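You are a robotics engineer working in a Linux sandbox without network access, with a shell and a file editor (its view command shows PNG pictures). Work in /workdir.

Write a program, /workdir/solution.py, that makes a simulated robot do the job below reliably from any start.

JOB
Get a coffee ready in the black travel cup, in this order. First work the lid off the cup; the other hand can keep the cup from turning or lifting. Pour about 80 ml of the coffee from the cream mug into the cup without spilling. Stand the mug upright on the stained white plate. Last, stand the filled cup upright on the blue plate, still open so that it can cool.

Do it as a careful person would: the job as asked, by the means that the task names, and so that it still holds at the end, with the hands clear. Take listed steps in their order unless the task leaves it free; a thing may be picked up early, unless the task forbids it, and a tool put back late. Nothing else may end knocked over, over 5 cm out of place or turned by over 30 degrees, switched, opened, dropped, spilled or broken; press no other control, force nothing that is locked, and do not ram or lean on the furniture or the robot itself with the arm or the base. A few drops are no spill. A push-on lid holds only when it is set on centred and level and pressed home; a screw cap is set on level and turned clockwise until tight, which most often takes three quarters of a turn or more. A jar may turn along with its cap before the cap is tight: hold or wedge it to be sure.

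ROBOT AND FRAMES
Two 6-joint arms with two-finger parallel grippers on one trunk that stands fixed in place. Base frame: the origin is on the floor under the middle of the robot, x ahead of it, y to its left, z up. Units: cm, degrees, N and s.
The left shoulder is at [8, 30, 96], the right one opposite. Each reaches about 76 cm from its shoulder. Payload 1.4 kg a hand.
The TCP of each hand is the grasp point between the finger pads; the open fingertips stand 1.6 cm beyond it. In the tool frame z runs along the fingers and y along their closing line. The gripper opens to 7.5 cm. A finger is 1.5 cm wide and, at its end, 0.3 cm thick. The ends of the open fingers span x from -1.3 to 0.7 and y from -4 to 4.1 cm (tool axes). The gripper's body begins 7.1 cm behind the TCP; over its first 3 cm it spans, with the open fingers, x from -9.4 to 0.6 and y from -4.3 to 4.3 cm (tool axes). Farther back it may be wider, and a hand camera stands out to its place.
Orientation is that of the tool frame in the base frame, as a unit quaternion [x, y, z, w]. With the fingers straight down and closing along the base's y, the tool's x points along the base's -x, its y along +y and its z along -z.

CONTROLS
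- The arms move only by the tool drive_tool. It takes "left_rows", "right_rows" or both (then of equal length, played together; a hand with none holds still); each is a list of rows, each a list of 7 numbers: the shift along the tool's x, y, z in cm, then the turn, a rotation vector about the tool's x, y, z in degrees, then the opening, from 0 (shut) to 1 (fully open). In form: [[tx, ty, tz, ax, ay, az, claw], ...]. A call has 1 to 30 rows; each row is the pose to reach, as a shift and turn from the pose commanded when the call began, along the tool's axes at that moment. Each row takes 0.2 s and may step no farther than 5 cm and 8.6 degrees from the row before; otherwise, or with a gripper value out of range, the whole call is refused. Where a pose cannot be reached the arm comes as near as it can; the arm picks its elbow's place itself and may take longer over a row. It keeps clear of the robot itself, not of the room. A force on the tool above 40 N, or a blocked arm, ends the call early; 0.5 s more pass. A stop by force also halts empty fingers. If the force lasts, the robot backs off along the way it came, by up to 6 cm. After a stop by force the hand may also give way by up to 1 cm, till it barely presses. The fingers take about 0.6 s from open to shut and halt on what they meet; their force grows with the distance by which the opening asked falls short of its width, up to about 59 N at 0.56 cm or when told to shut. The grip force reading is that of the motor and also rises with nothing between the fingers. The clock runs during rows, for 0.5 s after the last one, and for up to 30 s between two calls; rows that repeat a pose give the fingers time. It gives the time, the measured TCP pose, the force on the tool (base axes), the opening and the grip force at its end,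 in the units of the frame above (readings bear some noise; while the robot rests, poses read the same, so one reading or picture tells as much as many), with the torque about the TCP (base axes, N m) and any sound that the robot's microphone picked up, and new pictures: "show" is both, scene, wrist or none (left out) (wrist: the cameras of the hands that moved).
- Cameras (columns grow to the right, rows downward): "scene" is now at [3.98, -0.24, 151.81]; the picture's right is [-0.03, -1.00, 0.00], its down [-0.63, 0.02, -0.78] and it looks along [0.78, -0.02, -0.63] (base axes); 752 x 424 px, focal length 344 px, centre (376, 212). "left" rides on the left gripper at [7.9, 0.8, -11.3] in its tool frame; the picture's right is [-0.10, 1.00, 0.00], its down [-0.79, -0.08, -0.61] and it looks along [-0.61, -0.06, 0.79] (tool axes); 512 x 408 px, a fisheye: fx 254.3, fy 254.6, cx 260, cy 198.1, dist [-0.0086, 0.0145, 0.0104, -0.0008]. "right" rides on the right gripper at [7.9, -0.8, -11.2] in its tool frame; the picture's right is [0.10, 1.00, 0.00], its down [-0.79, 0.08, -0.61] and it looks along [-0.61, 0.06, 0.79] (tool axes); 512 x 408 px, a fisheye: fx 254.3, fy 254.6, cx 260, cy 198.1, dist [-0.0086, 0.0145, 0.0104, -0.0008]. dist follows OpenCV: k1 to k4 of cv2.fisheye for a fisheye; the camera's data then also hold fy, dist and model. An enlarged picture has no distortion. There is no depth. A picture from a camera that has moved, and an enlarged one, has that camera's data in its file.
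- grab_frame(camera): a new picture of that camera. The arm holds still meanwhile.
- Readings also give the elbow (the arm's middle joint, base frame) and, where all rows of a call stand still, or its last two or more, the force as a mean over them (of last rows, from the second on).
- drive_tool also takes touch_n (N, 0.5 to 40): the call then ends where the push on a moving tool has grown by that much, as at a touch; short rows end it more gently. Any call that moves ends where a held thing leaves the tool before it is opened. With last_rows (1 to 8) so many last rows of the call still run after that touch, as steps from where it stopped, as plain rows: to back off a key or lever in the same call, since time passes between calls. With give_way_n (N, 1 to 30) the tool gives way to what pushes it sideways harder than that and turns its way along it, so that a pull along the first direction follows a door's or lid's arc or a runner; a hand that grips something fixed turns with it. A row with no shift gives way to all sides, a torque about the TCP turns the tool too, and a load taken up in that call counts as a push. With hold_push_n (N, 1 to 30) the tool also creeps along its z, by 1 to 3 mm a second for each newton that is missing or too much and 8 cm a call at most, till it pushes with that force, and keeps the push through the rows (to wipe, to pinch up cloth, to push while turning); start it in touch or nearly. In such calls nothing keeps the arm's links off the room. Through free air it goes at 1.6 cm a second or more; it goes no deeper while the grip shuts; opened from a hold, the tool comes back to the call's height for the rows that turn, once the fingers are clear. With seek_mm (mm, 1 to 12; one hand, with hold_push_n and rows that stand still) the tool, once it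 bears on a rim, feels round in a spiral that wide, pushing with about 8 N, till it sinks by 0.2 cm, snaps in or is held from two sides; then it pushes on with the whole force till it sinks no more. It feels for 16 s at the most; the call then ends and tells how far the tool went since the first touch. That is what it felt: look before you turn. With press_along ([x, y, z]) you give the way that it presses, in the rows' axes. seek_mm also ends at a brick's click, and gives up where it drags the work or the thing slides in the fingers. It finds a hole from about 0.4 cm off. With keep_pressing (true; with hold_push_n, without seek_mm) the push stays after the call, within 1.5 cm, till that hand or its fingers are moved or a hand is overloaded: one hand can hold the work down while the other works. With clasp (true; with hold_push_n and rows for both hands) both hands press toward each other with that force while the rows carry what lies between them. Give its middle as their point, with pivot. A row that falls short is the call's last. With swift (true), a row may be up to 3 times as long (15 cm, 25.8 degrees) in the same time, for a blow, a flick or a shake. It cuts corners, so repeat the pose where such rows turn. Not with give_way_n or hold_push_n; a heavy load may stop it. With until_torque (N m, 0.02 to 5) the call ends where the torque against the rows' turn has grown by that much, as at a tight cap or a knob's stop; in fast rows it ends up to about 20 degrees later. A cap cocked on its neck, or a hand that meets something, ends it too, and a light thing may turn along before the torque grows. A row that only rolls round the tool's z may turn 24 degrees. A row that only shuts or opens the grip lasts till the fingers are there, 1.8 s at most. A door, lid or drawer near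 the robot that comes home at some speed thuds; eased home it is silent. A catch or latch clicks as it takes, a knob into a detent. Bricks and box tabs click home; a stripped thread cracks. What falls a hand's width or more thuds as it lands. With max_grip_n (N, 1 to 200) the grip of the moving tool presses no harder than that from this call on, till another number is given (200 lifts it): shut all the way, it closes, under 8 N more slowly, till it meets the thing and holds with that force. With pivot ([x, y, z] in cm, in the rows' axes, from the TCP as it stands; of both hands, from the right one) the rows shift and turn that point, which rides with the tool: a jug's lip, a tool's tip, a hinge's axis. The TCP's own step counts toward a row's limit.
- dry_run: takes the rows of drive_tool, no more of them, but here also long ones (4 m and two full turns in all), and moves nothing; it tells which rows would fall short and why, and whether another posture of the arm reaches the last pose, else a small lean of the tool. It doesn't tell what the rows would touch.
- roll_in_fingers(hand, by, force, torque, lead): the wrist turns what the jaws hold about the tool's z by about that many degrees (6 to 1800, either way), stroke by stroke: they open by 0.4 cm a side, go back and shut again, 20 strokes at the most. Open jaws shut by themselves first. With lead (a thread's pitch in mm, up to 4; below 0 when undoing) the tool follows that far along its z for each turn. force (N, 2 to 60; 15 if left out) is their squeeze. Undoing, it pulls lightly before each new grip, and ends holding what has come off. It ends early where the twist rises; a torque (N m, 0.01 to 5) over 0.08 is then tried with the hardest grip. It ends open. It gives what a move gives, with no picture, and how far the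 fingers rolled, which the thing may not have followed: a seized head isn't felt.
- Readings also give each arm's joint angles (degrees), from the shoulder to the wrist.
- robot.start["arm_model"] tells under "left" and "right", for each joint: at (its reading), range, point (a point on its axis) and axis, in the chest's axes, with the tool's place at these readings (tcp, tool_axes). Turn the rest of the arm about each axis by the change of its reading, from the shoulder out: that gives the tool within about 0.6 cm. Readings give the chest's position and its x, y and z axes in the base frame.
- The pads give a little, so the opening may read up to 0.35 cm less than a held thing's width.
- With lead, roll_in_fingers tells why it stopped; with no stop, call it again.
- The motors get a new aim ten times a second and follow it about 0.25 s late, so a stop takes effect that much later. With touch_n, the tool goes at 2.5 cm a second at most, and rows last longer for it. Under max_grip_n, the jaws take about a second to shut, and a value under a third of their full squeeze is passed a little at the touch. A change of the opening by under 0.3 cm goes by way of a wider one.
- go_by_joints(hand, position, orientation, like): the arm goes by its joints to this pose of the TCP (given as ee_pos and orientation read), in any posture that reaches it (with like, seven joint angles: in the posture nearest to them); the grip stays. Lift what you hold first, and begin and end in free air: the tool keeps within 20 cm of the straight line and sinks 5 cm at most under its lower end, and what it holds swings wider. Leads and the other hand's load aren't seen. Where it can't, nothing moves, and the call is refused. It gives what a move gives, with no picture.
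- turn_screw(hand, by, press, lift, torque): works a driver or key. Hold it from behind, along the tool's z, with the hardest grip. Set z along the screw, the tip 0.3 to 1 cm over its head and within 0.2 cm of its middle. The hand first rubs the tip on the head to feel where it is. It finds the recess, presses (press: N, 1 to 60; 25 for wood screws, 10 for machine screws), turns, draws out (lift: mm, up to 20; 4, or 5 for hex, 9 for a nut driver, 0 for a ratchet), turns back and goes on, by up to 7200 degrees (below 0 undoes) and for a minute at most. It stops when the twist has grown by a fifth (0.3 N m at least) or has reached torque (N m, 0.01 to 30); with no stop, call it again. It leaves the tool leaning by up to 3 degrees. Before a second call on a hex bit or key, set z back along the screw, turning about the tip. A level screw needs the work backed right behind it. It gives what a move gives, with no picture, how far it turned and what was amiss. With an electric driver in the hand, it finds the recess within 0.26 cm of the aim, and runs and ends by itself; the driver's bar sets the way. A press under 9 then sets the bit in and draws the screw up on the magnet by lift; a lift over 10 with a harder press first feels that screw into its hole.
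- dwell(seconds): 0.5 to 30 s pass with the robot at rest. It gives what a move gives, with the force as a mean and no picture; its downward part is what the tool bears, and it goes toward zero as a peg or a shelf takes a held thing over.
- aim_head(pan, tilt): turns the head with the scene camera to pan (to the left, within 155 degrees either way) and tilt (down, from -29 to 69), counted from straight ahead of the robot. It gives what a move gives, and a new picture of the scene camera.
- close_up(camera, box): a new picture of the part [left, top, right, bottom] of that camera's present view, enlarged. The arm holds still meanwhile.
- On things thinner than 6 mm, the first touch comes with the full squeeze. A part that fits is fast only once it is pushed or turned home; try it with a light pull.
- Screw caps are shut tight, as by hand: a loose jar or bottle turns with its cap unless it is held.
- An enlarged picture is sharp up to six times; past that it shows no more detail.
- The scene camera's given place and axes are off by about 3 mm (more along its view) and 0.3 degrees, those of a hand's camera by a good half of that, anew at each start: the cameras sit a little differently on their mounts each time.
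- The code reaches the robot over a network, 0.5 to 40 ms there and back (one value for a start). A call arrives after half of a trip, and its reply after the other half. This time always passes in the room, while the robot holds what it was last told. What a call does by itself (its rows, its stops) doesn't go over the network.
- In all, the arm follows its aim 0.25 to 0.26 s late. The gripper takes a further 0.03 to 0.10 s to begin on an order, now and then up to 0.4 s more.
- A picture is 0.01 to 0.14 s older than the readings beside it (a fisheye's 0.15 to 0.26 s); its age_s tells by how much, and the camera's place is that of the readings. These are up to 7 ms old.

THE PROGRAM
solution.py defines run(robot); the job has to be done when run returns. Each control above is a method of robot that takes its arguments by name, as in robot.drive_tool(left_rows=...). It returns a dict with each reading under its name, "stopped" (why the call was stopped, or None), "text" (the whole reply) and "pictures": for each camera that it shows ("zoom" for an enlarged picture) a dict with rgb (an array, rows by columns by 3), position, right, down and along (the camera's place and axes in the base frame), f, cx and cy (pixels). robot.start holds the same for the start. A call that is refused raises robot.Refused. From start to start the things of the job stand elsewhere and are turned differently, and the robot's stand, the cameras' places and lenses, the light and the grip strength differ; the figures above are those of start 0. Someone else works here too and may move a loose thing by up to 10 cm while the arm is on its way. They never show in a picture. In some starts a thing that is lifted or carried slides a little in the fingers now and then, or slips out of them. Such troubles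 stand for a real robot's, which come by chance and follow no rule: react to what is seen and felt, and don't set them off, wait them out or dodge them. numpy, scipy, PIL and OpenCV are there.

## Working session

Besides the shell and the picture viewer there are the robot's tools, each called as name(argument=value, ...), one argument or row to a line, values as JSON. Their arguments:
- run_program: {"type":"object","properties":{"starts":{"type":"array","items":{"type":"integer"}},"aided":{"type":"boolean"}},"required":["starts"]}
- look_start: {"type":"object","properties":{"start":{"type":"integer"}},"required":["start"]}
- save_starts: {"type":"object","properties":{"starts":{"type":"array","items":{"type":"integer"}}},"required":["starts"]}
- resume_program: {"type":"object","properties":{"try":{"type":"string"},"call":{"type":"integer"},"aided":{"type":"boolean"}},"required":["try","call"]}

Start 0 reads:
t: 0.0
left_ee_pos: [39.64, 30.29, 88.83]
left_orientation: [0.0, 1.0, 0.003, -0.001]
left_force: [0.0, 0.9, -0.5]
left_moment: [0.01, 0.0, 0.0]
left_gripper_width: 7.5
left_grasp_force: 0.0
left_joint angles: [-0.3, 26.6, 0.0, 92.8, 60.8, 90.3, -0.3]
left_elbow: [19.52, 29.98, 119.68]
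right_ee_pos: [39.73, -29.93, 88.62]
right_orientation: [-0.002, 1.0, 0.003, -0.001]
right_force: [-0.6, -0.6, 0.8]
right_moment: [0.03, 0.02, -0.02]
right_gripper_width: 7.49
right_grasp_force: 0.0
right_joint angles: [0.0, 26.8, 0.0, 92.8, 60.5, 89.6, -0.2]
right_elbow: [19.84, -29.92, 119.82]
chest position: [-0.01, -0.01, 95.99]
chest axes: [[1.0, 0.0, 0.0], [0.0, 1.0, 0.0], [0.0, 0.0, 1.0]]
head pan, tilt: [-1.6, 38.8]
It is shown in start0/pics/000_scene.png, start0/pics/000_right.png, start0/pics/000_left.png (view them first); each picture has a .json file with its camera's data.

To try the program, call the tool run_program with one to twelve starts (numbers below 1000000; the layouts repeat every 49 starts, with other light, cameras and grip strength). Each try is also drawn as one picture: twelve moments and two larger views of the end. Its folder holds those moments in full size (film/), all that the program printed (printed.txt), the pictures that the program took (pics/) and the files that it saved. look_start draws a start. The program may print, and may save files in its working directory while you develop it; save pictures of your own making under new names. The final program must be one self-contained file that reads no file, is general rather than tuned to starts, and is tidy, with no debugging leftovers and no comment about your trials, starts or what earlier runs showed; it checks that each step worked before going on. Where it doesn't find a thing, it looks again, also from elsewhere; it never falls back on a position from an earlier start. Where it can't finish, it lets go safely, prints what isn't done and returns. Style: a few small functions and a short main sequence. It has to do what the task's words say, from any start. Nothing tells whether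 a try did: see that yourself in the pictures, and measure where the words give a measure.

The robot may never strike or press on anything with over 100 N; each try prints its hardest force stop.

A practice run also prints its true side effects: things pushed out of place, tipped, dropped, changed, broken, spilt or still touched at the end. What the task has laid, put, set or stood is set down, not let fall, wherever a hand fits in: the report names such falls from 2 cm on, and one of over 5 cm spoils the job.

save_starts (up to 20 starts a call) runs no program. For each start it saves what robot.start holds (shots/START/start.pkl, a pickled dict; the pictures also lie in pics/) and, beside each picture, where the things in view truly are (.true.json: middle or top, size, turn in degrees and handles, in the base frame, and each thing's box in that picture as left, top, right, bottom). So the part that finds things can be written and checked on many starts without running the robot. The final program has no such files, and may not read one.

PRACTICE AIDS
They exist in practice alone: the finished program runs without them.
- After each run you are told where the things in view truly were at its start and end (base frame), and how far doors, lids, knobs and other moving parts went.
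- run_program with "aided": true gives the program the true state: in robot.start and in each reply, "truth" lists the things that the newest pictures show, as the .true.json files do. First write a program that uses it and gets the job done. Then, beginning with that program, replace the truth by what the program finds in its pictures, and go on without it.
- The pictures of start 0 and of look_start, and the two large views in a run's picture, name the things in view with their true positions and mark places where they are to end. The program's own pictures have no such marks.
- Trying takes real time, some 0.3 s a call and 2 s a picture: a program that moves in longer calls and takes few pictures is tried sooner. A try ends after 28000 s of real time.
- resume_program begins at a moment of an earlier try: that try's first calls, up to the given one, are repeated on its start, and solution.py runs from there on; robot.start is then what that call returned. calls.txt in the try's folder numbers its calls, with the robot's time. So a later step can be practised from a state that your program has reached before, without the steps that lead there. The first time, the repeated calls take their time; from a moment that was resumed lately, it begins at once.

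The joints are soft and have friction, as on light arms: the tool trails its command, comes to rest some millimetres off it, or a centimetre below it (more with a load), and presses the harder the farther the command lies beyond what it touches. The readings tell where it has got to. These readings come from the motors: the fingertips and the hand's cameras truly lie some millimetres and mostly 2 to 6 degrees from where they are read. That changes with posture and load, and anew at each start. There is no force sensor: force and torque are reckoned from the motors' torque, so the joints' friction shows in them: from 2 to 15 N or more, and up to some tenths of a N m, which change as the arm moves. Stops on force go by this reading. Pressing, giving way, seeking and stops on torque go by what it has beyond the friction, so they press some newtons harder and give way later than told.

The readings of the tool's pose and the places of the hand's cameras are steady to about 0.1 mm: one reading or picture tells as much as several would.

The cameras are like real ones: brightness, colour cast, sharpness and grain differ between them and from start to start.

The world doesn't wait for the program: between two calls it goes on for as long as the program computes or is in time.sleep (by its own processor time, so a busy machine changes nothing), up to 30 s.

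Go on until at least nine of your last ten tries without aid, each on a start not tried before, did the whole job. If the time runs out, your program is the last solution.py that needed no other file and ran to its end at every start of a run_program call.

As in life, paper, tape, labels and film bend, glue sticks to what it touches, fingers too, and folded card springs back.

```bash
cd /workdir && ls -laR . | head -50 && cat start0/pics/*.json && nproc && free -g && python3 -c "import cv2, numpy, scipy; print(cv2.__version__, numpy.__version__, scipy.__version__)"
```

```text
.:
total 16
drwxr-xr-x  4 agent agent 4096 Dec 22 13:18 .
drwxr-xr-x 22 root  root  4096 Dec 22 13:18 ..
drwxr-xr-x  2 agent agent 4096 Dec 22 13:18 pics
drwxr-xr-x  3 agent agent 4096 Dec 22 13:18 start0

./pics:
total 8
drwxr-xr-x 2 agent agent 4096 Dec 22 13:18 .
drwxr-xr-x 4 agent agent 4096 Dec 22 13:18 ..

./start0:
total 12
drwxr-xr-x 3 agent agent 4096 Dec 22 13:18 .
drwxr-xr-x 4 agent agent 4096 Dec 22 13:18 ..
drwxr-xr-x 2 agent agent 4096 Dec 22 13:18 pics

./start0/pics:
total 968
drwxr-xr-x 2 agent agent   4096 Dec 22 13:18 .
drwxr-xr-x 3 agent agent   4096 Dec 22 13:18 ..
-rw-r--r-- 1 agent agent    270 Jan  1  1970 000_left.json
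-rw-r--r-- 1 agent agent 246915 Jan  1  1970 000_left.png
-rw-r--r-- 1 agent agent    271 Jan  1  1970 000_right.json
-rw-r--r-- 1 agent agent 269862 Jan  1  1970 000_right.png
-rw-r--r-- 1 agent agent    196 Jan  1  1970 000_scene.json
-rw-r--r-- 1 agent agent 448523 Jan  1  1970 000_scene.png
{"position": [31.73, 31.04, 100.1], "right": [0.0993, 0.9951, 0.0074], "down": [0.7888, -0.0832, 0.609], "along": [0.6065, -0.0547, -0.7932], "f": 254.3, "cx": 260.0, "cy": 198.1, "fy": 254.6, "dist": [-0.0086, 0.0145, 0.0104, -0.0008], "model": "fisheye", "age_s": 0.2}{"position": [31.86, -30.87, 99.86], "right": [-0.0992, 0.995, 0.0091], "down": [0.7888, 0.073, 0.6103], "along": [0.6065, 0.0678, -0.7922], "f": 254.3, "cx": 260.0, "cy": 198.1, "fy": 254.6, "dist": [-0.0086, 0.0145, 0.0104, -0.0008], "model": "fisheye", "age_s": 0.177}{"position": [3.98, -0.24, 151.81], "right": [-0.0273, -0.9996, 0.0], "down": [-0.6262, 0.0171, -0.7795], "along": [0.7792, -0.0213, -0.6264], "f": 344.4, "cx": 376.0, "cy": 212.0, "age_s": 0.033}2
               total        used        free      shared  buff/cache   available
Mem:               3           0           3           0           0           3
Swap:              0           0           0
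4.12.0 2.3.5 1.16.1
```

View /workdir/start0/pics/000_scene.png

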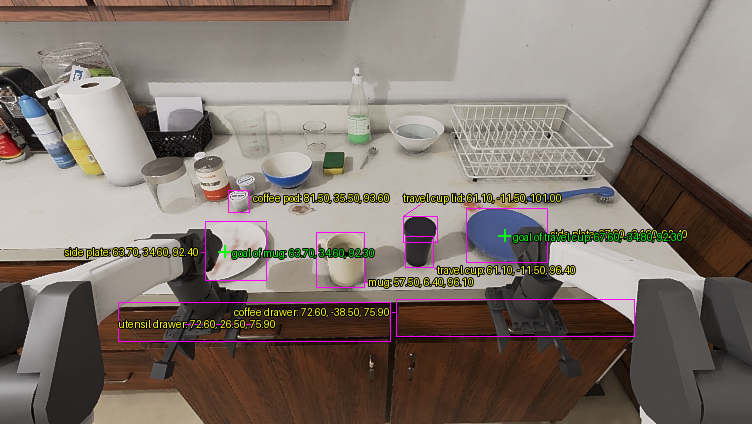

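View /workdir/start0/pics/000_right.png

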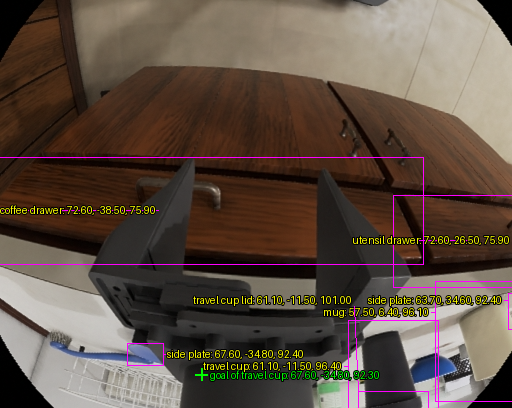

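View /workdir/start0/pics/000_left.png

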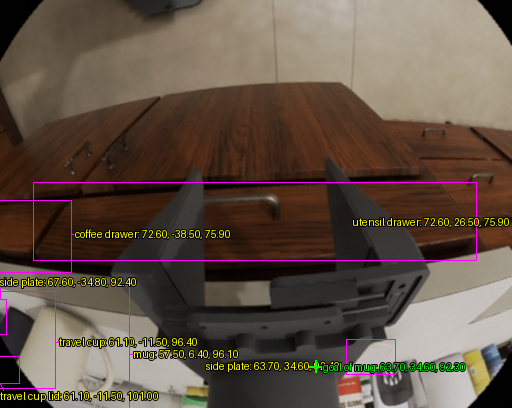

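save_starts(
  starts=[0,1,2,3,4,5,6,7,8,9,10,11,12,13,14,15,16,17,18,19],
)

```text
shots/0: start.pkl, pics/000_scene.true.json, pics/000_right.true.json, pics/000_left.true.json
shots/1: start.pkl, pics/000_scene.true.json, pics/000_right.true.json, pics/000_left.true.json
shots/2: start.pkl, pics/000_scene.true.json, pics/000_right.true.json, pics/000_left.true.json
shots/3: start.pkl, pics/000_scene.true.json, pics/000_right.true.json, pics/000_left.true.json
shots/4: start.pkl, pics/000_scene.true.json, pics/000_right.true.json, pics/000_left.true.json
shots/5: start.pkl, pics/000_scene.true.json, pics/000_right.true.json, pics/000_left.true.json
shots/6: start.pkl, pics/000_scene.true.json, pics/000_right.true.json, pics/000_left.true.json
shots/7: start.pkl, pics/000_scene.true.json, pics/000_right.true.json, pics/000_left.true.json
shots/8: start.pkl, pics/000_scene.true.json, pics/000_right.true.json, pics/000_left.true.json
shots/9: start.pkl, pics/000_scene.true.json, pics/000_right.true.json, pics/000_left.true.json
shots/10: start.pkl, pics/000_scene.true.json, pics/000_right.true.json, pics/000_left.true.json
shots/11: start.pkl, pics/000_scene.true.json, pics/000_right.true.json, pics/000_left.true.json
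shots/12: start.pkl, pics/000_scene.true.json, pics/000_right.true.json, pics/000_left.true.json
shots/13: start.pkl, pics/000_scene.true.json, pics/000_right.true.json, pics/000_left.true.json
shots/14: start.pkl, pics/000_scene.true.json, pics/000_right.true.json, pics/000_left.true.json
shots/15: start.pkl, pics/000_scene.true.json, pics/000_right.true.json, pics/000_left.true.json
shots/16: start.pkl, pics/000_scene.true.json, pics/000_right.true.json, pics/000_left.true.json
shots/17: start.pkl, pics/000_scene.true.json, pics/000_right.true.json, pics/000_left.true.json
shots/18: start.pkl, pics/000_scene.true.json, pics/000_right.true.json, pics/000_left.true.json
shots/19: start.pkl, pics/000_scene.true.json, pics/000_right.true.json, pics/000_left.true.json
```

```bash
cd /workdir && ls shots/0/pics && cat shots/0/pics/000_scene.true.json && python3 -c "
import pickle
s=pickle.load(open('shots/0/start.pkl','rb'))
for k,v in s.items():
    if k=='pictures':
        for c,p in v.items(): print(c,{a:(b if a!='rgb' else b.shape) for a,b in p.items()})
    else: print(k,':',v)
"
```

```text
000_left.json
000_left.png
000_left.true.json
000_right.json
000_right.png
000_right.true.json
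000_scene.json
000_scene.png
000_scene.true.json
{"time_s": 0.0, "things": [{"name": "travel cup", "centre": [61.1, -11.5, 96.4], "size": [6.6, 6.4, 10.0], "yaw": 45.0, "tilt": 0, "foot_top_z": [91.4, 101.4], "box": [405, 236, 433, 267]}, {"name": "mug", "centre": [57.5, 6.4, 96.1], "size": [11.6, 7.8, 9.5], "yaw": 62.0, "tilt": 0, "foot_top_z": [91.4, 100.9], "handles": [[60.0, 11.1, 96.9]], "box": [316, 232, 364, 287]}, {"name": "side plate", "centre": [63.7, 34.6, 92.4], "size": [20.0, 19.7, 2.0], "yaw": 0.0, "tilt": 0, "foot_top_z": [91.4, 93.4], "box": [205, 221, 266, 280]}, {"name": "side plate", "centre": [67.6, -34.8, 92.4], "size": [20.0, 19.7, 2.0], "yaw": -78.0, "tilt": 0, "foot_top_z": [91.4, 93.4], "box": [466, 208, 547, 262]}, {"name": "travel cup lid", "centre": [61.1, -11.5, 101.0], "size": [7.2, 7.2, 1.4], "yaw": 45.0, "tilt": 0, "foot_top_z": [100.3, 101.7], "box": [403, 216, 437, 242]}, {"name": "utensil drawer", "centre": [72.6, 26.5, 75.9], "handles": [[49.8, 26.5, 77.6]], "moves": "slides", "axis": [-1.0, 0.0, 0.0], "now": 0.0, "shut_open": [0.0, 38.0], "box": [118, 302, 390, 341]}, {"name": "coffee drawer", "centre": [72.6, -38.5, 75.9], "handles": [[49.8, -38.5, 77.6]], "moves": "slides", "axis": [-1.0, 0.0, 0.0], "now": 0.0, "shut_open": [0.0, 38.0], "box": [396, 299, 634, 336]}, {"name": "coffee pod", "centre": [81.5, 35.5, 93.6], "size": [5.1, 5.1, 4.5], "yaw": -90.0, "tilt": 0, "foot_top_z": [91.4, 95.9], "box": [228, 190, 249, 212]}]}stopped : None
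text : t: 0.0
left_ee_pos: [39.64, 30.29, 88.83]
left_orientation: [0.0, 1.0, 0.003, -0.001]
left_force: [0.0, 0.9, -0.5]
left_moment: [0.01, 0.0, 0.0]
left_gripper_width: 7.5
left_grasp_force: 0.0
left_joint angles: [-0.3, 26.6, 0.0, 92.8, 60.8, 90.3, -0.3]
left_elbow: [19.52, 29.98, 119.68]
right_ee_pos: [39.73, -29.93, 88.62]
right_orientation: [-0.002, 1.0, 0.003, -0.001]
right_force: [-0.6, -0.6, 0.8]
right_moment: [0.03, 0.02, -0.02]
right_gripper_width: 7.49
right_grasp_force: 0.0
right_joint angles: [0.0, 26.8, 0.0, 92.8, 60.5, 89.6, -0.2]
right_elbow: [19.84, -29.92, 119.82]
chest position: [-0.01, -0.01, 95.99]
chest axes: [[1.0, 0.0, 0.0], [0.0, 1.0, 0.0], [0.0, 0.0, 1.0]]
head pan, tilt: [-1.6, 38.8]
t : 0.0
left_ee_pos : [39.64, 30.29, 88.83]
left_orientation : [0.0, 1.0, 0.003, -0.001]
left_force : [0.0, 0.9, -0.5]
left_moment : [0.01, 0.0, 0.0]
left_gripper_width : 7.5
left_grasp_force : 0.0
left_joint angles : [-0.3, 26.6, 0.0, 92.8, 60.8, 90.3, -0.3]
left_elbow : [19.52, 29.98, 119.68]
right_ee_pos : [39.73, -29.93, 88.62]
right_orientation : [-0.002, 1.0, 0.003, -0.001]
right_force : [-0.6, -0.6, 0.8]
right_moment : [0.03, 0.02, -0.02]
right_gripper_width : 7.49
right_grasp_force : 0.0
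right_joint angles : [0.0, 26.8, 0.0, 92.8, 60.5, 89.6, -0.2]
right_elbow : [19.84, -29.92, 119.82]
chest position : [-0.01, -0.01, 95.99]
chest axes : [[1.0, 0.0, 0.0], [0.0, 1.0, 0.0], [0.0, 0.0, 1.0]]
head pan, tilt : [-1.6, 38.8]
scene {'position': array([  3.98,  -0.24, 151.81]), 'right': array([-0.0273, -0.9996,  0.    ]), 'down': array([-0.6262,  0.0171, -0.7795]), 'along': array([ 0.7792, -0.0213, -0.6264]), 'f': 344.4, 'cx': 376.0, 'cy': 212.0, 'age_s': 0.033, 'rgb': (424, 752, 3)}
right {'position': array([ 31.86, -30.87,  99.86]), 'right': array([-0.0992,  0.995 ,  0.0091]), 'down': array([0.7888, 0.073 , 0.6103]), 'along': array([ 0.6065,  0.0678, -0.7922]), 'f': 254.3, 'cx': 260.0, 'cy': 198.1, 'fy': 254.6, 'dist': array([-0.0086,  0.0145,  0.0104, -0.0008]), 'model': 'fisheye', 'age_s': 0.177, 'rgb': (408, 512, 3)}
left {'position': array([ 31.73,  31.04, 100.1 ]), 'right': array([0.0993, 0.9951, 0.0074]), 'down': array([ 0.7888, -0.0832,  0.609 ]), 'along': array([ 0.6065, -0.0547, -0.7932]), 'f': 254.3, 'cx': 260.0, 'cy': 198.1, 'fy': 254.6, 'dist': array([-0.0086,  0.0145,  0.0104, -0.0008]), 'model': 'fisheye', 'age_s': 0.2, 'rgb': (408, 512, 3)}
arm_model : {'left': {'at': [-0.3, 26.56, 0.0, 92.75, 60.83, 90.34, -0.27], 'range': [[-148.0, 173.0], [-88.0, 118.0], [0.0, 0.0], [2.0, 175.0], [-88.0, 88.0], [2.0, 178.0], [-118.0, 118.0]], 'point': [[6.0, 30.0, -4.09], [8.0, 30.01, 0.0], [8.0, 30.01, 0.0], [19.8, 30.07, 23.61], [44.1, 30.19, 16.85], [48.04, 30.22, 9.44], [44.08, 30.22, 5.92]], 'axis': [[0.0, 0.0, -1.0], [-0.0052, 1.0, 0.0], [0.0, 0.0, 0.0], [-0.0052, 1.0, 0.0], [-0.0052, 1.0, 0.0], [1.0, 0.0052, -0.0025], [0.0025, -0.006, 1.0]], 'slides': [False, False, False, False, False, False, False], 'tcp': [39.64, 30.29, -7.17], 'tool_axes': [[-1.0, -0.0005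, 0.0025], [-0.0005, 1.0, 0.006], [-0.0025, 0.006, -1.0]]}, 'right': {'at': [-0.03, 26.84, 0.0, 92.79, 60.5, 89.56, -0.24], 'range': [[-148.0, 173.0], [-88.0, 118.0], [0.0, 0.0], [2.0, 175.0], [-88.0, 88.0], [2.0, 178.0], [-118.0, 118.0]], 'point': [[6.0, -30.0, -4.09], [8.0, -30.0, 0.0], [8.0, -30.0, 0.0], [19.92, -30.0, 23.56], [44.18, -30.02, 16.66], [48.11, -30.02, 9.25], [44.16, -29.99, 5.73]], 'axis': [[0.0, 0.0, 1.0], [0.0005, 1.0, 0.0], [0.0, 0.0, 0.0], [0.0005, 1.0, 0.0], [0.0005, 1.0, 0.0], [-1.0, 0.0005, 0.0023], [-0.0023, 0.0078, -1.0]], 'slides': [False, False, False, False, False, False, False], 'tcp': [39.73, -29.91, -7.36], 'tool_axes': [[-1.0, -0.0037, 0.0023], [-0.0037, 1.0, 0.0078], [-0.0023, 0.0078, -1.0]]}}
```

View /workdir/shots/0/pics/000_scene.png

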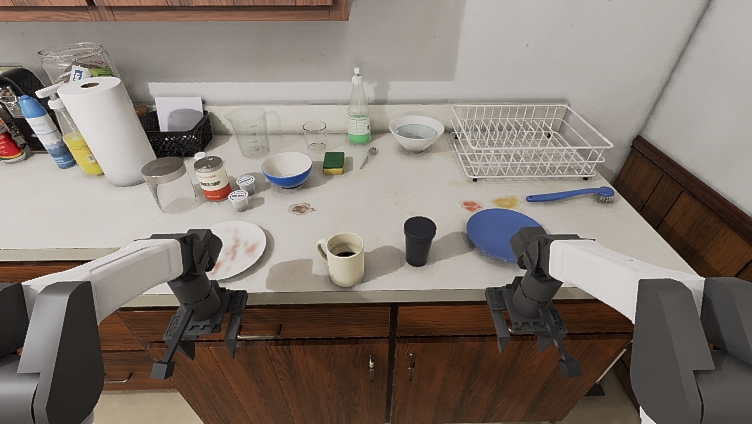

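```bash
cd /workdir && python3 -c "
import pickle,json,cv2,numpy as np
ims=[]
for i in range(20):
    s=pickle.load(open(f'shots/{i}/start.pkl','rb'))
    t=json.load(open(f'shots/{i}/pics/000_scene.true.json'))
    print(i, s['head pan, tilt'], s['pictures']['scene']['position'], s['pictures']['scene']['f'], s['left_ee_pos'], s['right_ee_pos'], s['chest position'])
    for th in t['things']:
        if 'drawer' in th['name']: 
            if 'coffee' in th['name']: print('    ',th['name'],th['handles'])
            continue
        print('    ',th['name'],th['centre'],th.get('size'),th.get('yaw'),th.get('handles',''))
    ims.append(s['pictures']['scene']['rgb'][:,:,::-1])
for k in range(0,20,6):
    g=ims[k:k+6]
    while len(g)<6: g.append(np.zeros_like(g[0]))
    cv2.imwrite(f'pics/grid{k}.png',np.vstack([np.hstack(g[j:j+2]) for j in (0,2,4)]))
"
```

```text
0 [-1.6, 38.8] [  3.98  -0.24 151.81] 344.4 [39.64, 30.29, 88.83] [39.73, -29.93, 88.62] [-0.01, -0.01, 95.99]
     travel cup [61.1, -11.5, 96.4] [6.6, 6.4, 10.0] 45.0 
     mug [57.5, 6.4, 96.1] [11.6, 7.8, 9.5] 62.0 [[60.0, 11.1, 96.9]]
     side plate [63.7, 34.6, 92.4] [20.0, 19.7, 2.0] 0.0 
     side plate [67.6, -34.8, 92.4] [20.0, 19.7, 2.0] -78.0 
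     travel cup lid [61.1, -11.5, 101.0] [7.2, 7.2, 1.4] 45.0 
     coffee drawer [[49.8, -38.5, 77.6]]
     coffee pod [81.5, 35.5, 93.6] [5.1, 5.1, 4.5] -90.0 
1 [-8.5, 45.4] [  3.41  -1.19 150.85] 343.9 [30.57, 30.01, 88.59] [30.08, -24.58, 88.36] [0.01, -0.02, 96.01]
     travel cup [62.2, -15.1, 96.4] [6.6, 6.4, 10.0] 100.0 
     mug [52.9, 8.5, 96.1] [11.6, 7.8, 9.5] 81.0 [[53.7, 13.8, 96.9]]
     side plate [49.7, 32.8, 92.4] [20.0, 19.7, 2.0] 5.0 
     side plate [46.8, -42.7, 92.4] [20.0, 19.7, 2.0] -45.0 
     coffee drawer [[34.8, -43.5, 77.6]]
     travel cup lid [62.2, -15.1, 101.0] [7.2, 7.2, 1.4] 100.0 
     coffee pod [66.5, 30.5, 93.6] [5.1, 5.1, 4.5] -90.0 
     pod jar [69.0, 49.0, 97.5] [10.2, 10.0, 12.2] -28.0 
     coffee pod [74.0, 30.5, 93.6] [5.1, 5.1, 4.5] -50.0 
     food can [73.0, 39.0, 96.8] [7.4, 7.4, 10.8] -90.0 
2 [4.9, 52.8] [  2.81   0.63 149.85] 349.2 [30.61, 30.07, 103.33] [23.76, -46.09, 103.41] [-0.01, -0.01, 95.99]
     travel cup [60.2, -2.3, 96.4] [6.6, 6.4, 10.0] 10.0 
     mug [38.6, 21.2, 96.1] [11.6, 7.8, 9.5] 36.0 [[42.9, 24.4, 96.9]]
     side plate [42.3, 45.9, 92.4] [20.0, 19.7, 2.0] -171.0 
     side plate [42.3, -28.2, 92.4] [20.0, 19.7, 2.0] -117.0 
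     coffee pod [61.5, 45.5, 93.6] [5.1, 5.1, 4.5] -90.0 
     dish brush [63.5, -48.5, 93.4] [25.0, 5.0, 3.9] -90.0 [[63.4, -42.0, 92.7]]
     coffee pod [69.0, 45.5, 93.6] [5.1, 5.1, 4.5] -50.0 
     coffee drawer [[29.8, -28.5, 77.6]]
     travel cup lid [60.2, -2.3, 101.0] [7.2, 7.2, 1.4] 10.0 
     can lid [68.0, 54.0, 102.4] [7.3, 7.3, 0.2] -90.0 
     cereal bowl [74.0, 34.0, 94.8] [15.0, 14.8, 6.8] -90.0 
3 [-10.9, 53.7] [  2.61  -1.39 149.73] 266.3 [30.64, 29.8, 103.37] [23.79, -46.08, 103.42] [0.0, 0.0, 95.99]
     travel cup [63.9, -13.4, 96.4] [6.6, 6.4, 10.0] 16.0 
     mug [48.9, 7.3, 96.1] [11.6, 7.8, 9.5] -129.0 [[45.5, 3.1, 96.9]]
     side plate [48.9, 34.5, 92.4] [20.0, 19.7, 2.0] 90.0 
     side plate [44.7, -35.8, 92.4] [20.0, 19.7, 2.0] 94.0 
     coffee pod [66.5, 30.5, 93.6] [5.1, 5.1, 4.5] -90.0 
     pod jar lid [69.0, 49.0, 102.8] [10.2, 10.2, 2.3] -28.0 
     can lid [73.0, 39.0, 102.4] [7.3, 7.3, 0.2] -90.0 
     pod jar [69.0, 49.0, 97.5] [10.2, 10.0, 12.2] -28.0 
     coffee drawer [[34.8, -43.5, 77.6]]
     food can [73.0, 39.0, 96.8] [7.4, 7.4, 10.8] -90.0 
     coffee pod [74.0, 30.5, 93.6] [5.1, 5.1, 4.5] -50.0 
4 [6.9, 52.6] [  2.79   0.89 149.87] 348.4 [30.19, 30.25, 88.97] [30.68, -30.02, 88.48] [0.0, -0.01, 96.01]
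     travel cup [55.9, -7.7, 96.4] [6.6, 6.4, 10.0] 83.0 
     mug [51.0, 8.3, 96.1] [11.6, 7.8, 9.5] -5.0 [[56.3, 7.9, 96.9]]
     side plate [49.4, 34.5, 92.4] [20.0, 19.7, 2.0] -97.0 
     side plate [53.2, -31.7, 92.4] [20.0, 19.7, 2.0] 2.0 
     coffee drawer [[34.8, -33.5, 77.6]]
     travel cup lid [55.9, -7.7, 101.0] [7.2, 7.2, 1.4] 83.0 
     coffee pod [66.5, 40.5, 93.6] [5.1, 5.1, 4.5] -90.0 
5 [-11.0, 42.9] [  3.55  -1.59 151.2 ] 306.8 [30.71, 29.8, 88.5] [29.98, -24.62, 88.43] [-0.0, -0.0, 95.99]
     travel cup [45.2, -1.3, 96.4] [6.6, 6.4, 10.0] -41.0 
     mug [55.9, 12.0, 96.1] [11.6, 7.8, 9.5] -148.0 [[51.4, 9.2, 96.9]]
     side plate [49.2, 30.7, 92.4] [20.0, 19.7, 2.0] -83.0 
     side plate [47.0, -39.5, 92.4] [20.0, 19.7, 2.0] 126.0 
     travel cup lid [45.2, -1.3, 101.0] [7.2, 7.2, 1.4] -41.0 
     coffee drawer [[34.8, -38.5, 77.6]]
     coffee pod [66.5, 35.5, 93.6] [5.1, 5.1, 4.5] -90.0 
     coffee pod [74.0, 35.5, 93.6] [5.1, 5.1, 4.5] -50.0 
6 [13.8, 47.4] [  3.1    1.9  150.57] 303.7 [30.21, 24.56, 88.49] [30.72, -30.25, 88.46] [-0.01, -0.02, 96.01]
     travel cup [62.7, 6.2, 96.4] [6.6, 6.4, 10.0] -27.0 
     mug [45.7, 12.2, 96.1] [11.6, 7.8, 9.5] -136.0 [[41.9, 8.4, 96.9]]
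     side plate [49.1, 38.4, 92.4] [20.0, 19.7, 2.0] -176.0 
     side plate [51.7, -21.9, 92.4] [20.0, 19.7, 2.0] -85.0 
     coffee drawer [[34.8, -33.5, 77.6]]
     travel cup lid [62.7, 6.2, 101.0] [7.2, 7.2, 1.4] -27.0 
     coffee pod [66.5, 40.5, 93.6] [5.1, 5.1, 4.5] -90.0 
7 [-1.2, 39.7] [  3.92  -0.18 151.67] 327.2 [30.54, 29.75, 88.56] [39.8, -30.08, 88.46] [0.0, 0.01, 96.0]
     travel cup [50.5, -16.4, 96.4] [6.6, 6.4, 10.0] -21.0 
     mug [70.9, 1.5, 96.1] [11.6, 7.8, 9.5] -168.0 [[65.7, 0.4, 96.9]]
     side plate [56.2, 28.8, 92.4] [20.0, 19.7, 2.0] -75.0 
     side plate [69.6, -27.6, 92.4] [20.0, 19.7, 2.0] -174.0 
     travel cup lid [50.5, -16.4, 101.0] [7.2, 7.2, 1.4] -21.0 
     coffee drawer [[44.8, -43.5, 77.6]]
8 [2.1, 51.0] [  3.01   0.28 150.08] 282.5 [30.73, 30.0, 88.5] [30.64, -29.92, 88.46] [0.02, -0.0, 96.0]
     travel cup [61.1, 3.0, 96.4] [6.6, 6.4, 10.0] 14.0 
     mug [44.1, 9.8, 96.1] [11.6, 7.8, 9.5] 165.0 [[38.9, 11.2, 96.9]]
     side plate [49.7, 32.5, 92.4] [20.0, 19.7, 2.0] 101.0 
     side plate [51.0, -31.3, 92.4] [20.0, 19.7, 2.0] -111.0 
     coffee drawer [[34.8, -33.5, 77.6]]
     coffee pod [66.5, 40.5, 93.6] [5.1, 5.1, 4.5] -90.0 
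     travel cup lid [61.1, 3.0, 101.0] [7.2, 7.2, 1.4] 14.0 
     coffee pod [74.0, 40.5, 93.6] [5.1, 5.1, 4.5] -50.0 
9 [1.6, 51.0] [  3.01   0.21 150.09] 342.2 [30.45, 30.15, 103.3] [23.71, -46.29, 103.49] [0.01, -0.0, 96.0]
     travel cup [59.5, 0.8, 96.4] [6.6, 6.4, 10.0] -35.0 
     mug [42.0, 10.6, 96.1] [11.6, 7.8, 9.5] 72.0 [[43.6, 15.7, 96.9]]
     side plate [48.9, 34.2, 92.4] [20.0, 19.7, 2.0] 105.0 
     side plate [44.7, -27.1, 92.4] [20.0, 19.7, 2.0] -6.0 
     coffee pod [66.5, 40.5, 93.6] [5.1, 5.1, 4.5] -90.0 
     travel cup lid [59.5, 0.8, 101.0] [7.2, 7.2, 1.4] -35.0 
10 [-6.4, 57.7] [  2.27  -0.78 149.23] 275.4 [29.95, 24.44, 88.49] [30.39, -29.88, 88.44] [-0.01, 0.01, 95.99]
     travel cup [46.3, -7.9, 96.4] [6.6, 6.4, 10.0] 108.0 
     mug [58.4, 3.4, 96.1] [11.6, 7.8, 9.5] -94.0 [[58.0, -1.9, 96.9]]
     side plate [48.2, 24.9, 92.4] [20.0, 19.7, 2.0] -134.0 
     side plate [52.1, -38.8, 92.4] [20.0, 19.7, 2.0] 98.0 
     travel cup lid [46.3, -7.9, 101.0] [7.2, 7.2, 1.4] 108.0 
     coffee drawer [[34.8, -43.5, 77.6]]
     coffee pod [66.5, 30.5, 93.6] [5.1, 5.1, 4.5] -90.0 
     coffee pod [74.0, 30.5, 93.6] [5.1, 5.1, 4.5] -50.0 
11 [7.2, 50.0] [  3.05   0.97 150.21] 300.1 [23.71, 46.33, 103.47] [30.63, -30.01, 88.45] [0.0, 0.01, 96.0]
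     travel cup [60.6, 8.4, 96.4] [6.6, 6.4, 10.0] 162.0 
     mug [42.1, 10.2, 96.1] [11.6, 7.8, 9.5] -70.0 [[44.0, 5.2, 96.9]]
     side plate [46.5, 31.8, 92.4] [20.0, 19.7, 2.0] 165.0 
     side plate [57.0, -24.8, 92.4] [20.0, 19.7, 2.0] 132.0 
     coffee drawer [[34.8, -33.5, 77.6]]
     coffee pod [66.5, 40.5, 93.6] [5.1, 5.1, 4.5] -90.0 
12 [-6.7, 45.6] [  3.43  -0.94 150.83] 344.1 [30.62, 29.83, 88.52] [39.92, -29.78, 88.45] [0.01, 0.02, 96.01]
     travel cup [51.0, 2.2, 96.4] [6.6, 6.4, 10.0] 46.0 
     mug [67.5, 14.0, 96.1] [11.6, 7.8, 9.5] 65.0 [[69.7, 18.9, 96.9]]
     side plate [58.0, 39.1, 92.4] [20.0, 19.7, 2.0] -9.0 
     side plate [62.3, -19.9, 92.4] [20.0, 19.7, 2.0] -84.0 
     coffee drawer [[44.8, -33.5, 77.6]]
     travel cup lid [51.0, 2.2, 101.0] [7.2, 7.2, 1.4] 46.0 
13 [12.4, 55.2] [  2.43   1.55 149.54] 266.1 [30.73, 30.24, 88.61] [30.77, -29.88, 88.46] [-0.01, 0.01, 95.99]
     travel cup [48.5, -1.2, 96.4] [6.6, 6.4, 10.0] -40.0 
     mug [49.4, 12.4, 96.1] [11.6, 7.8, 9.5] -138.0 [[45.4, 8.8, 96.9]]
     side plate [48.5, 41.7, 92.4] [20.0, 19.7, 2.0] -87.0 
     side plate [54.9, -19.2, 92.4] [20.0, 19.7, 2.0] -77.0 
     coffee drawer [[34.8, -33.5, 77.6]]
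     travel cup lid [48.5, -1.2, 101.0] [7.2, 7.2, 1.4] -40.0 
     coffee pod [66.5, 40.5, 93.6] [5.1, 5.1, 4.5] -90.0 
     coffee pod [74.0, 40.5, 93.6] [5.1, 5.1, 4.5] -50.0 
14 [-0.6, 41.1] [ 3.8300e+00 -8.0000e-02  1.5147e+02] 350.7 [39.39, 30.07, 89.22] [39.69, -30.26, 88.44] [-0.0, -0.01, 95.99]
     travel cup [60.1, -8.9, 96.4] [6.6, 6.4, 10.0] 143.0 
     mug [73.3, 7.8, 96.1] [11.6, 7.8, 9.5] 159.0 [[68.3, 9.7, 96.9]]
     side plate [62.0, 30.9, 92.4] [20.0, 19.7, 2.0] -65.0 
     side plate [65.2, -37.1, 92.4] [20.0, 19.7, 2.0] 68.0 
     travel cup lid [60.1, -8.9, 101.0] [7.2, 7.2, 1.4] 143.0 
     coffee drawer [[49.8, -38.5, 77.6]]
     coffee pod [81.5, 35.5, 93.6] [5.1, 5.1, 4.5] -90.0 
15 [8.3, 51.9] [  2.85   1.09 149.96] 257.6 [30.63, 29.76, 103.35] [23.46, -46.05, 103.41] [0.02, 0.01, 96.01]
     travel cup [59.2, 0.2, 96.4] [6.6, 6.4, 10.0] 114.0 
     mug [42.1, 4.9, 96.1] [11.6, 7.8, 9.5] -36.0 [[46.5, 1.8, 96.9]]
     side plate [43.1, 26.8, 92.4] [20.0, 19.7, 2.0] -91.0 
     side plate [50.3, -27.7, 92.4] [20.0, 19.7, 2.0] 52.0 
     coffee pod [61.5, 35.5, 93.6] [5.1, 5.1, 4.5] -90.0 
     coffee pod [69.0, 35.5, 93.6] [5.1, 5.1, 4.5] -50.0 
     can lid [68.0, 44.0, 102.4] [7.3, 7.3, 0.2] -90.0 
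     food can [68.0, 44.0, 96.8] [7.4, 7.4, 10.8] -90.0 
     travel cup lid [59.2, 0.2, 101.0] [7.2, 7.2, 1.4] 114.0 
     coffee drawer [[29.8, -38.5, 77.6]]
     pod jar lid [64.0, 54.0, 102.8] [10.2, 10.2, 2.3] -28.0 
     pod jar [64.0, 54.0, 97.5] [10.2, 10.0, 12.2] -28.0 
     dish brush [63.5, -58.5, 93.4] [25.0, 5.0, 3.9] -90.0 [[63.4, -52.0, 92.7]]
     cereal bowl [74.0, 24.0, 94.8] [15.0, 14.8, 6.8] -90.0 
16 [3.3, 46.8] [  3.36   0.46 150.65] 282.9 [23.83, 46.17, 103.46] [30.48, -29.83, 88.41] [-0.0, 0.01, 96.01]
     travel cup [52.7, -15.4, 96.4] [6.6, 6.4, 10.0] 31.0 
     mug [46.7, 3.4, 96.1] [11.6, 7.8, 9.5] 174.0 [[41.4, 3.9, 96.9]]
     side plate [46.2, 30.9, 92.4] [20.0, 19.7, 2.0] 162.0 
     side plate [57.2, -34.4, 92.4] [20.0, 19.7, 2.0] 11.0 
     travel cup lid [52.7, -15.4, 101.0] [7.2, 7.2, 1.4] 31.0 
     coffee drawer [[34.8, -43.5, 77.6]]
17 [6.8, 52.1] [  2.84   0.9  149.93] 330.2 [30.64, 30.0, 88.46] [30.86, -30.25, 88.45] [0.01, 0.02, 96.02]
     travel cup [55.7, 4.2, 96.4] [6.6, 6.4, 10.0] -65.0 
     mug [43.5, 14.5, 96.1] [11.6, 7.8, 9.5] 67.0 [[45.6, 19.5, 96.9]]
     side plate [53.0, 33.0, 92.4] [20.0, 19.7, 2.0] -90.0 
     side plate [51.6, -27.4, 92.4] [20.0, 19.7, 2.0] -103.0 
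     coffee drawer [[34.8, -33.5, 77.6]]
     coffee pod [66.5, 40.5, 93.6] [5.1, 5.1, 4.5] -90.0 
     travel cup lid [55.7, 4.2, 101.0] [7.2, 7.2, 1.4] -65.0 
     coffee pod [74.0, 40.5, 93.6] [5.1, 5.1, 4.5] -50.0 
18 [7.3, 44.9] [  3.47   1.03 150.92] 276.9 [39.77, 29.94, 88.47] [39.71, -30.31, 88.42] [0.0, -0.02, 96.0]
     travel cup [54.0, -2.3, 96.4] [6.6, 6.4, 10.0] -22.0 
     mug [55.7, 11.8, 96.1] [11.6, 7.8, 9.5] 20.0 [[60.7, 13.7, 96.9]]
     side plate [61.2, 34.2, 92.4] [20.0, 19.7, 2.0] 81.0 
     side plate [70.9, -21.3, 92.4] [20.0, 19.7, 2.0] -77.0 
     coffee drawer [[44.8, -33.5, 77.6]]
     travel cup lid [54.0, -2.3, 101.0] [7.2, 7.2, 1.4] -22.0 
     coffee pod [76.5, 40.5, 93.6] [5.1, 5.1, 4.5] -90.0 
19 [8.9, 52.7] [  2.75   1.14 149.85] 303.5 [30.55, 29.84, 103.34] [23.77, -46.13, 103.45] [-0.01, -0.0, 96.0]
     travel cup [59.7, -2.6, 96.4] [6.6, 6.4, 10.0] -139.0 
     mug [47.2, 1.3, 96.1] [11.6, 7.8, 9.5] -111.0 [[45.2, -3.7, 96.9]]
     side plate [49.1, 33.8, 92.4] [20.0, 19.7, 2.0] 152.0 
     side plate [46.0, -27.3, 92.4] [20.0, 19.7, 2.0] -71.0 
     coffee pod [66.5, 40.5, 93.6] [5.1, 5.1, 4.5] -90.0 
     travel cup lid [59.7, -2.6, 101.0] [7.2, 7.2, 1.4] -139.0 
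```

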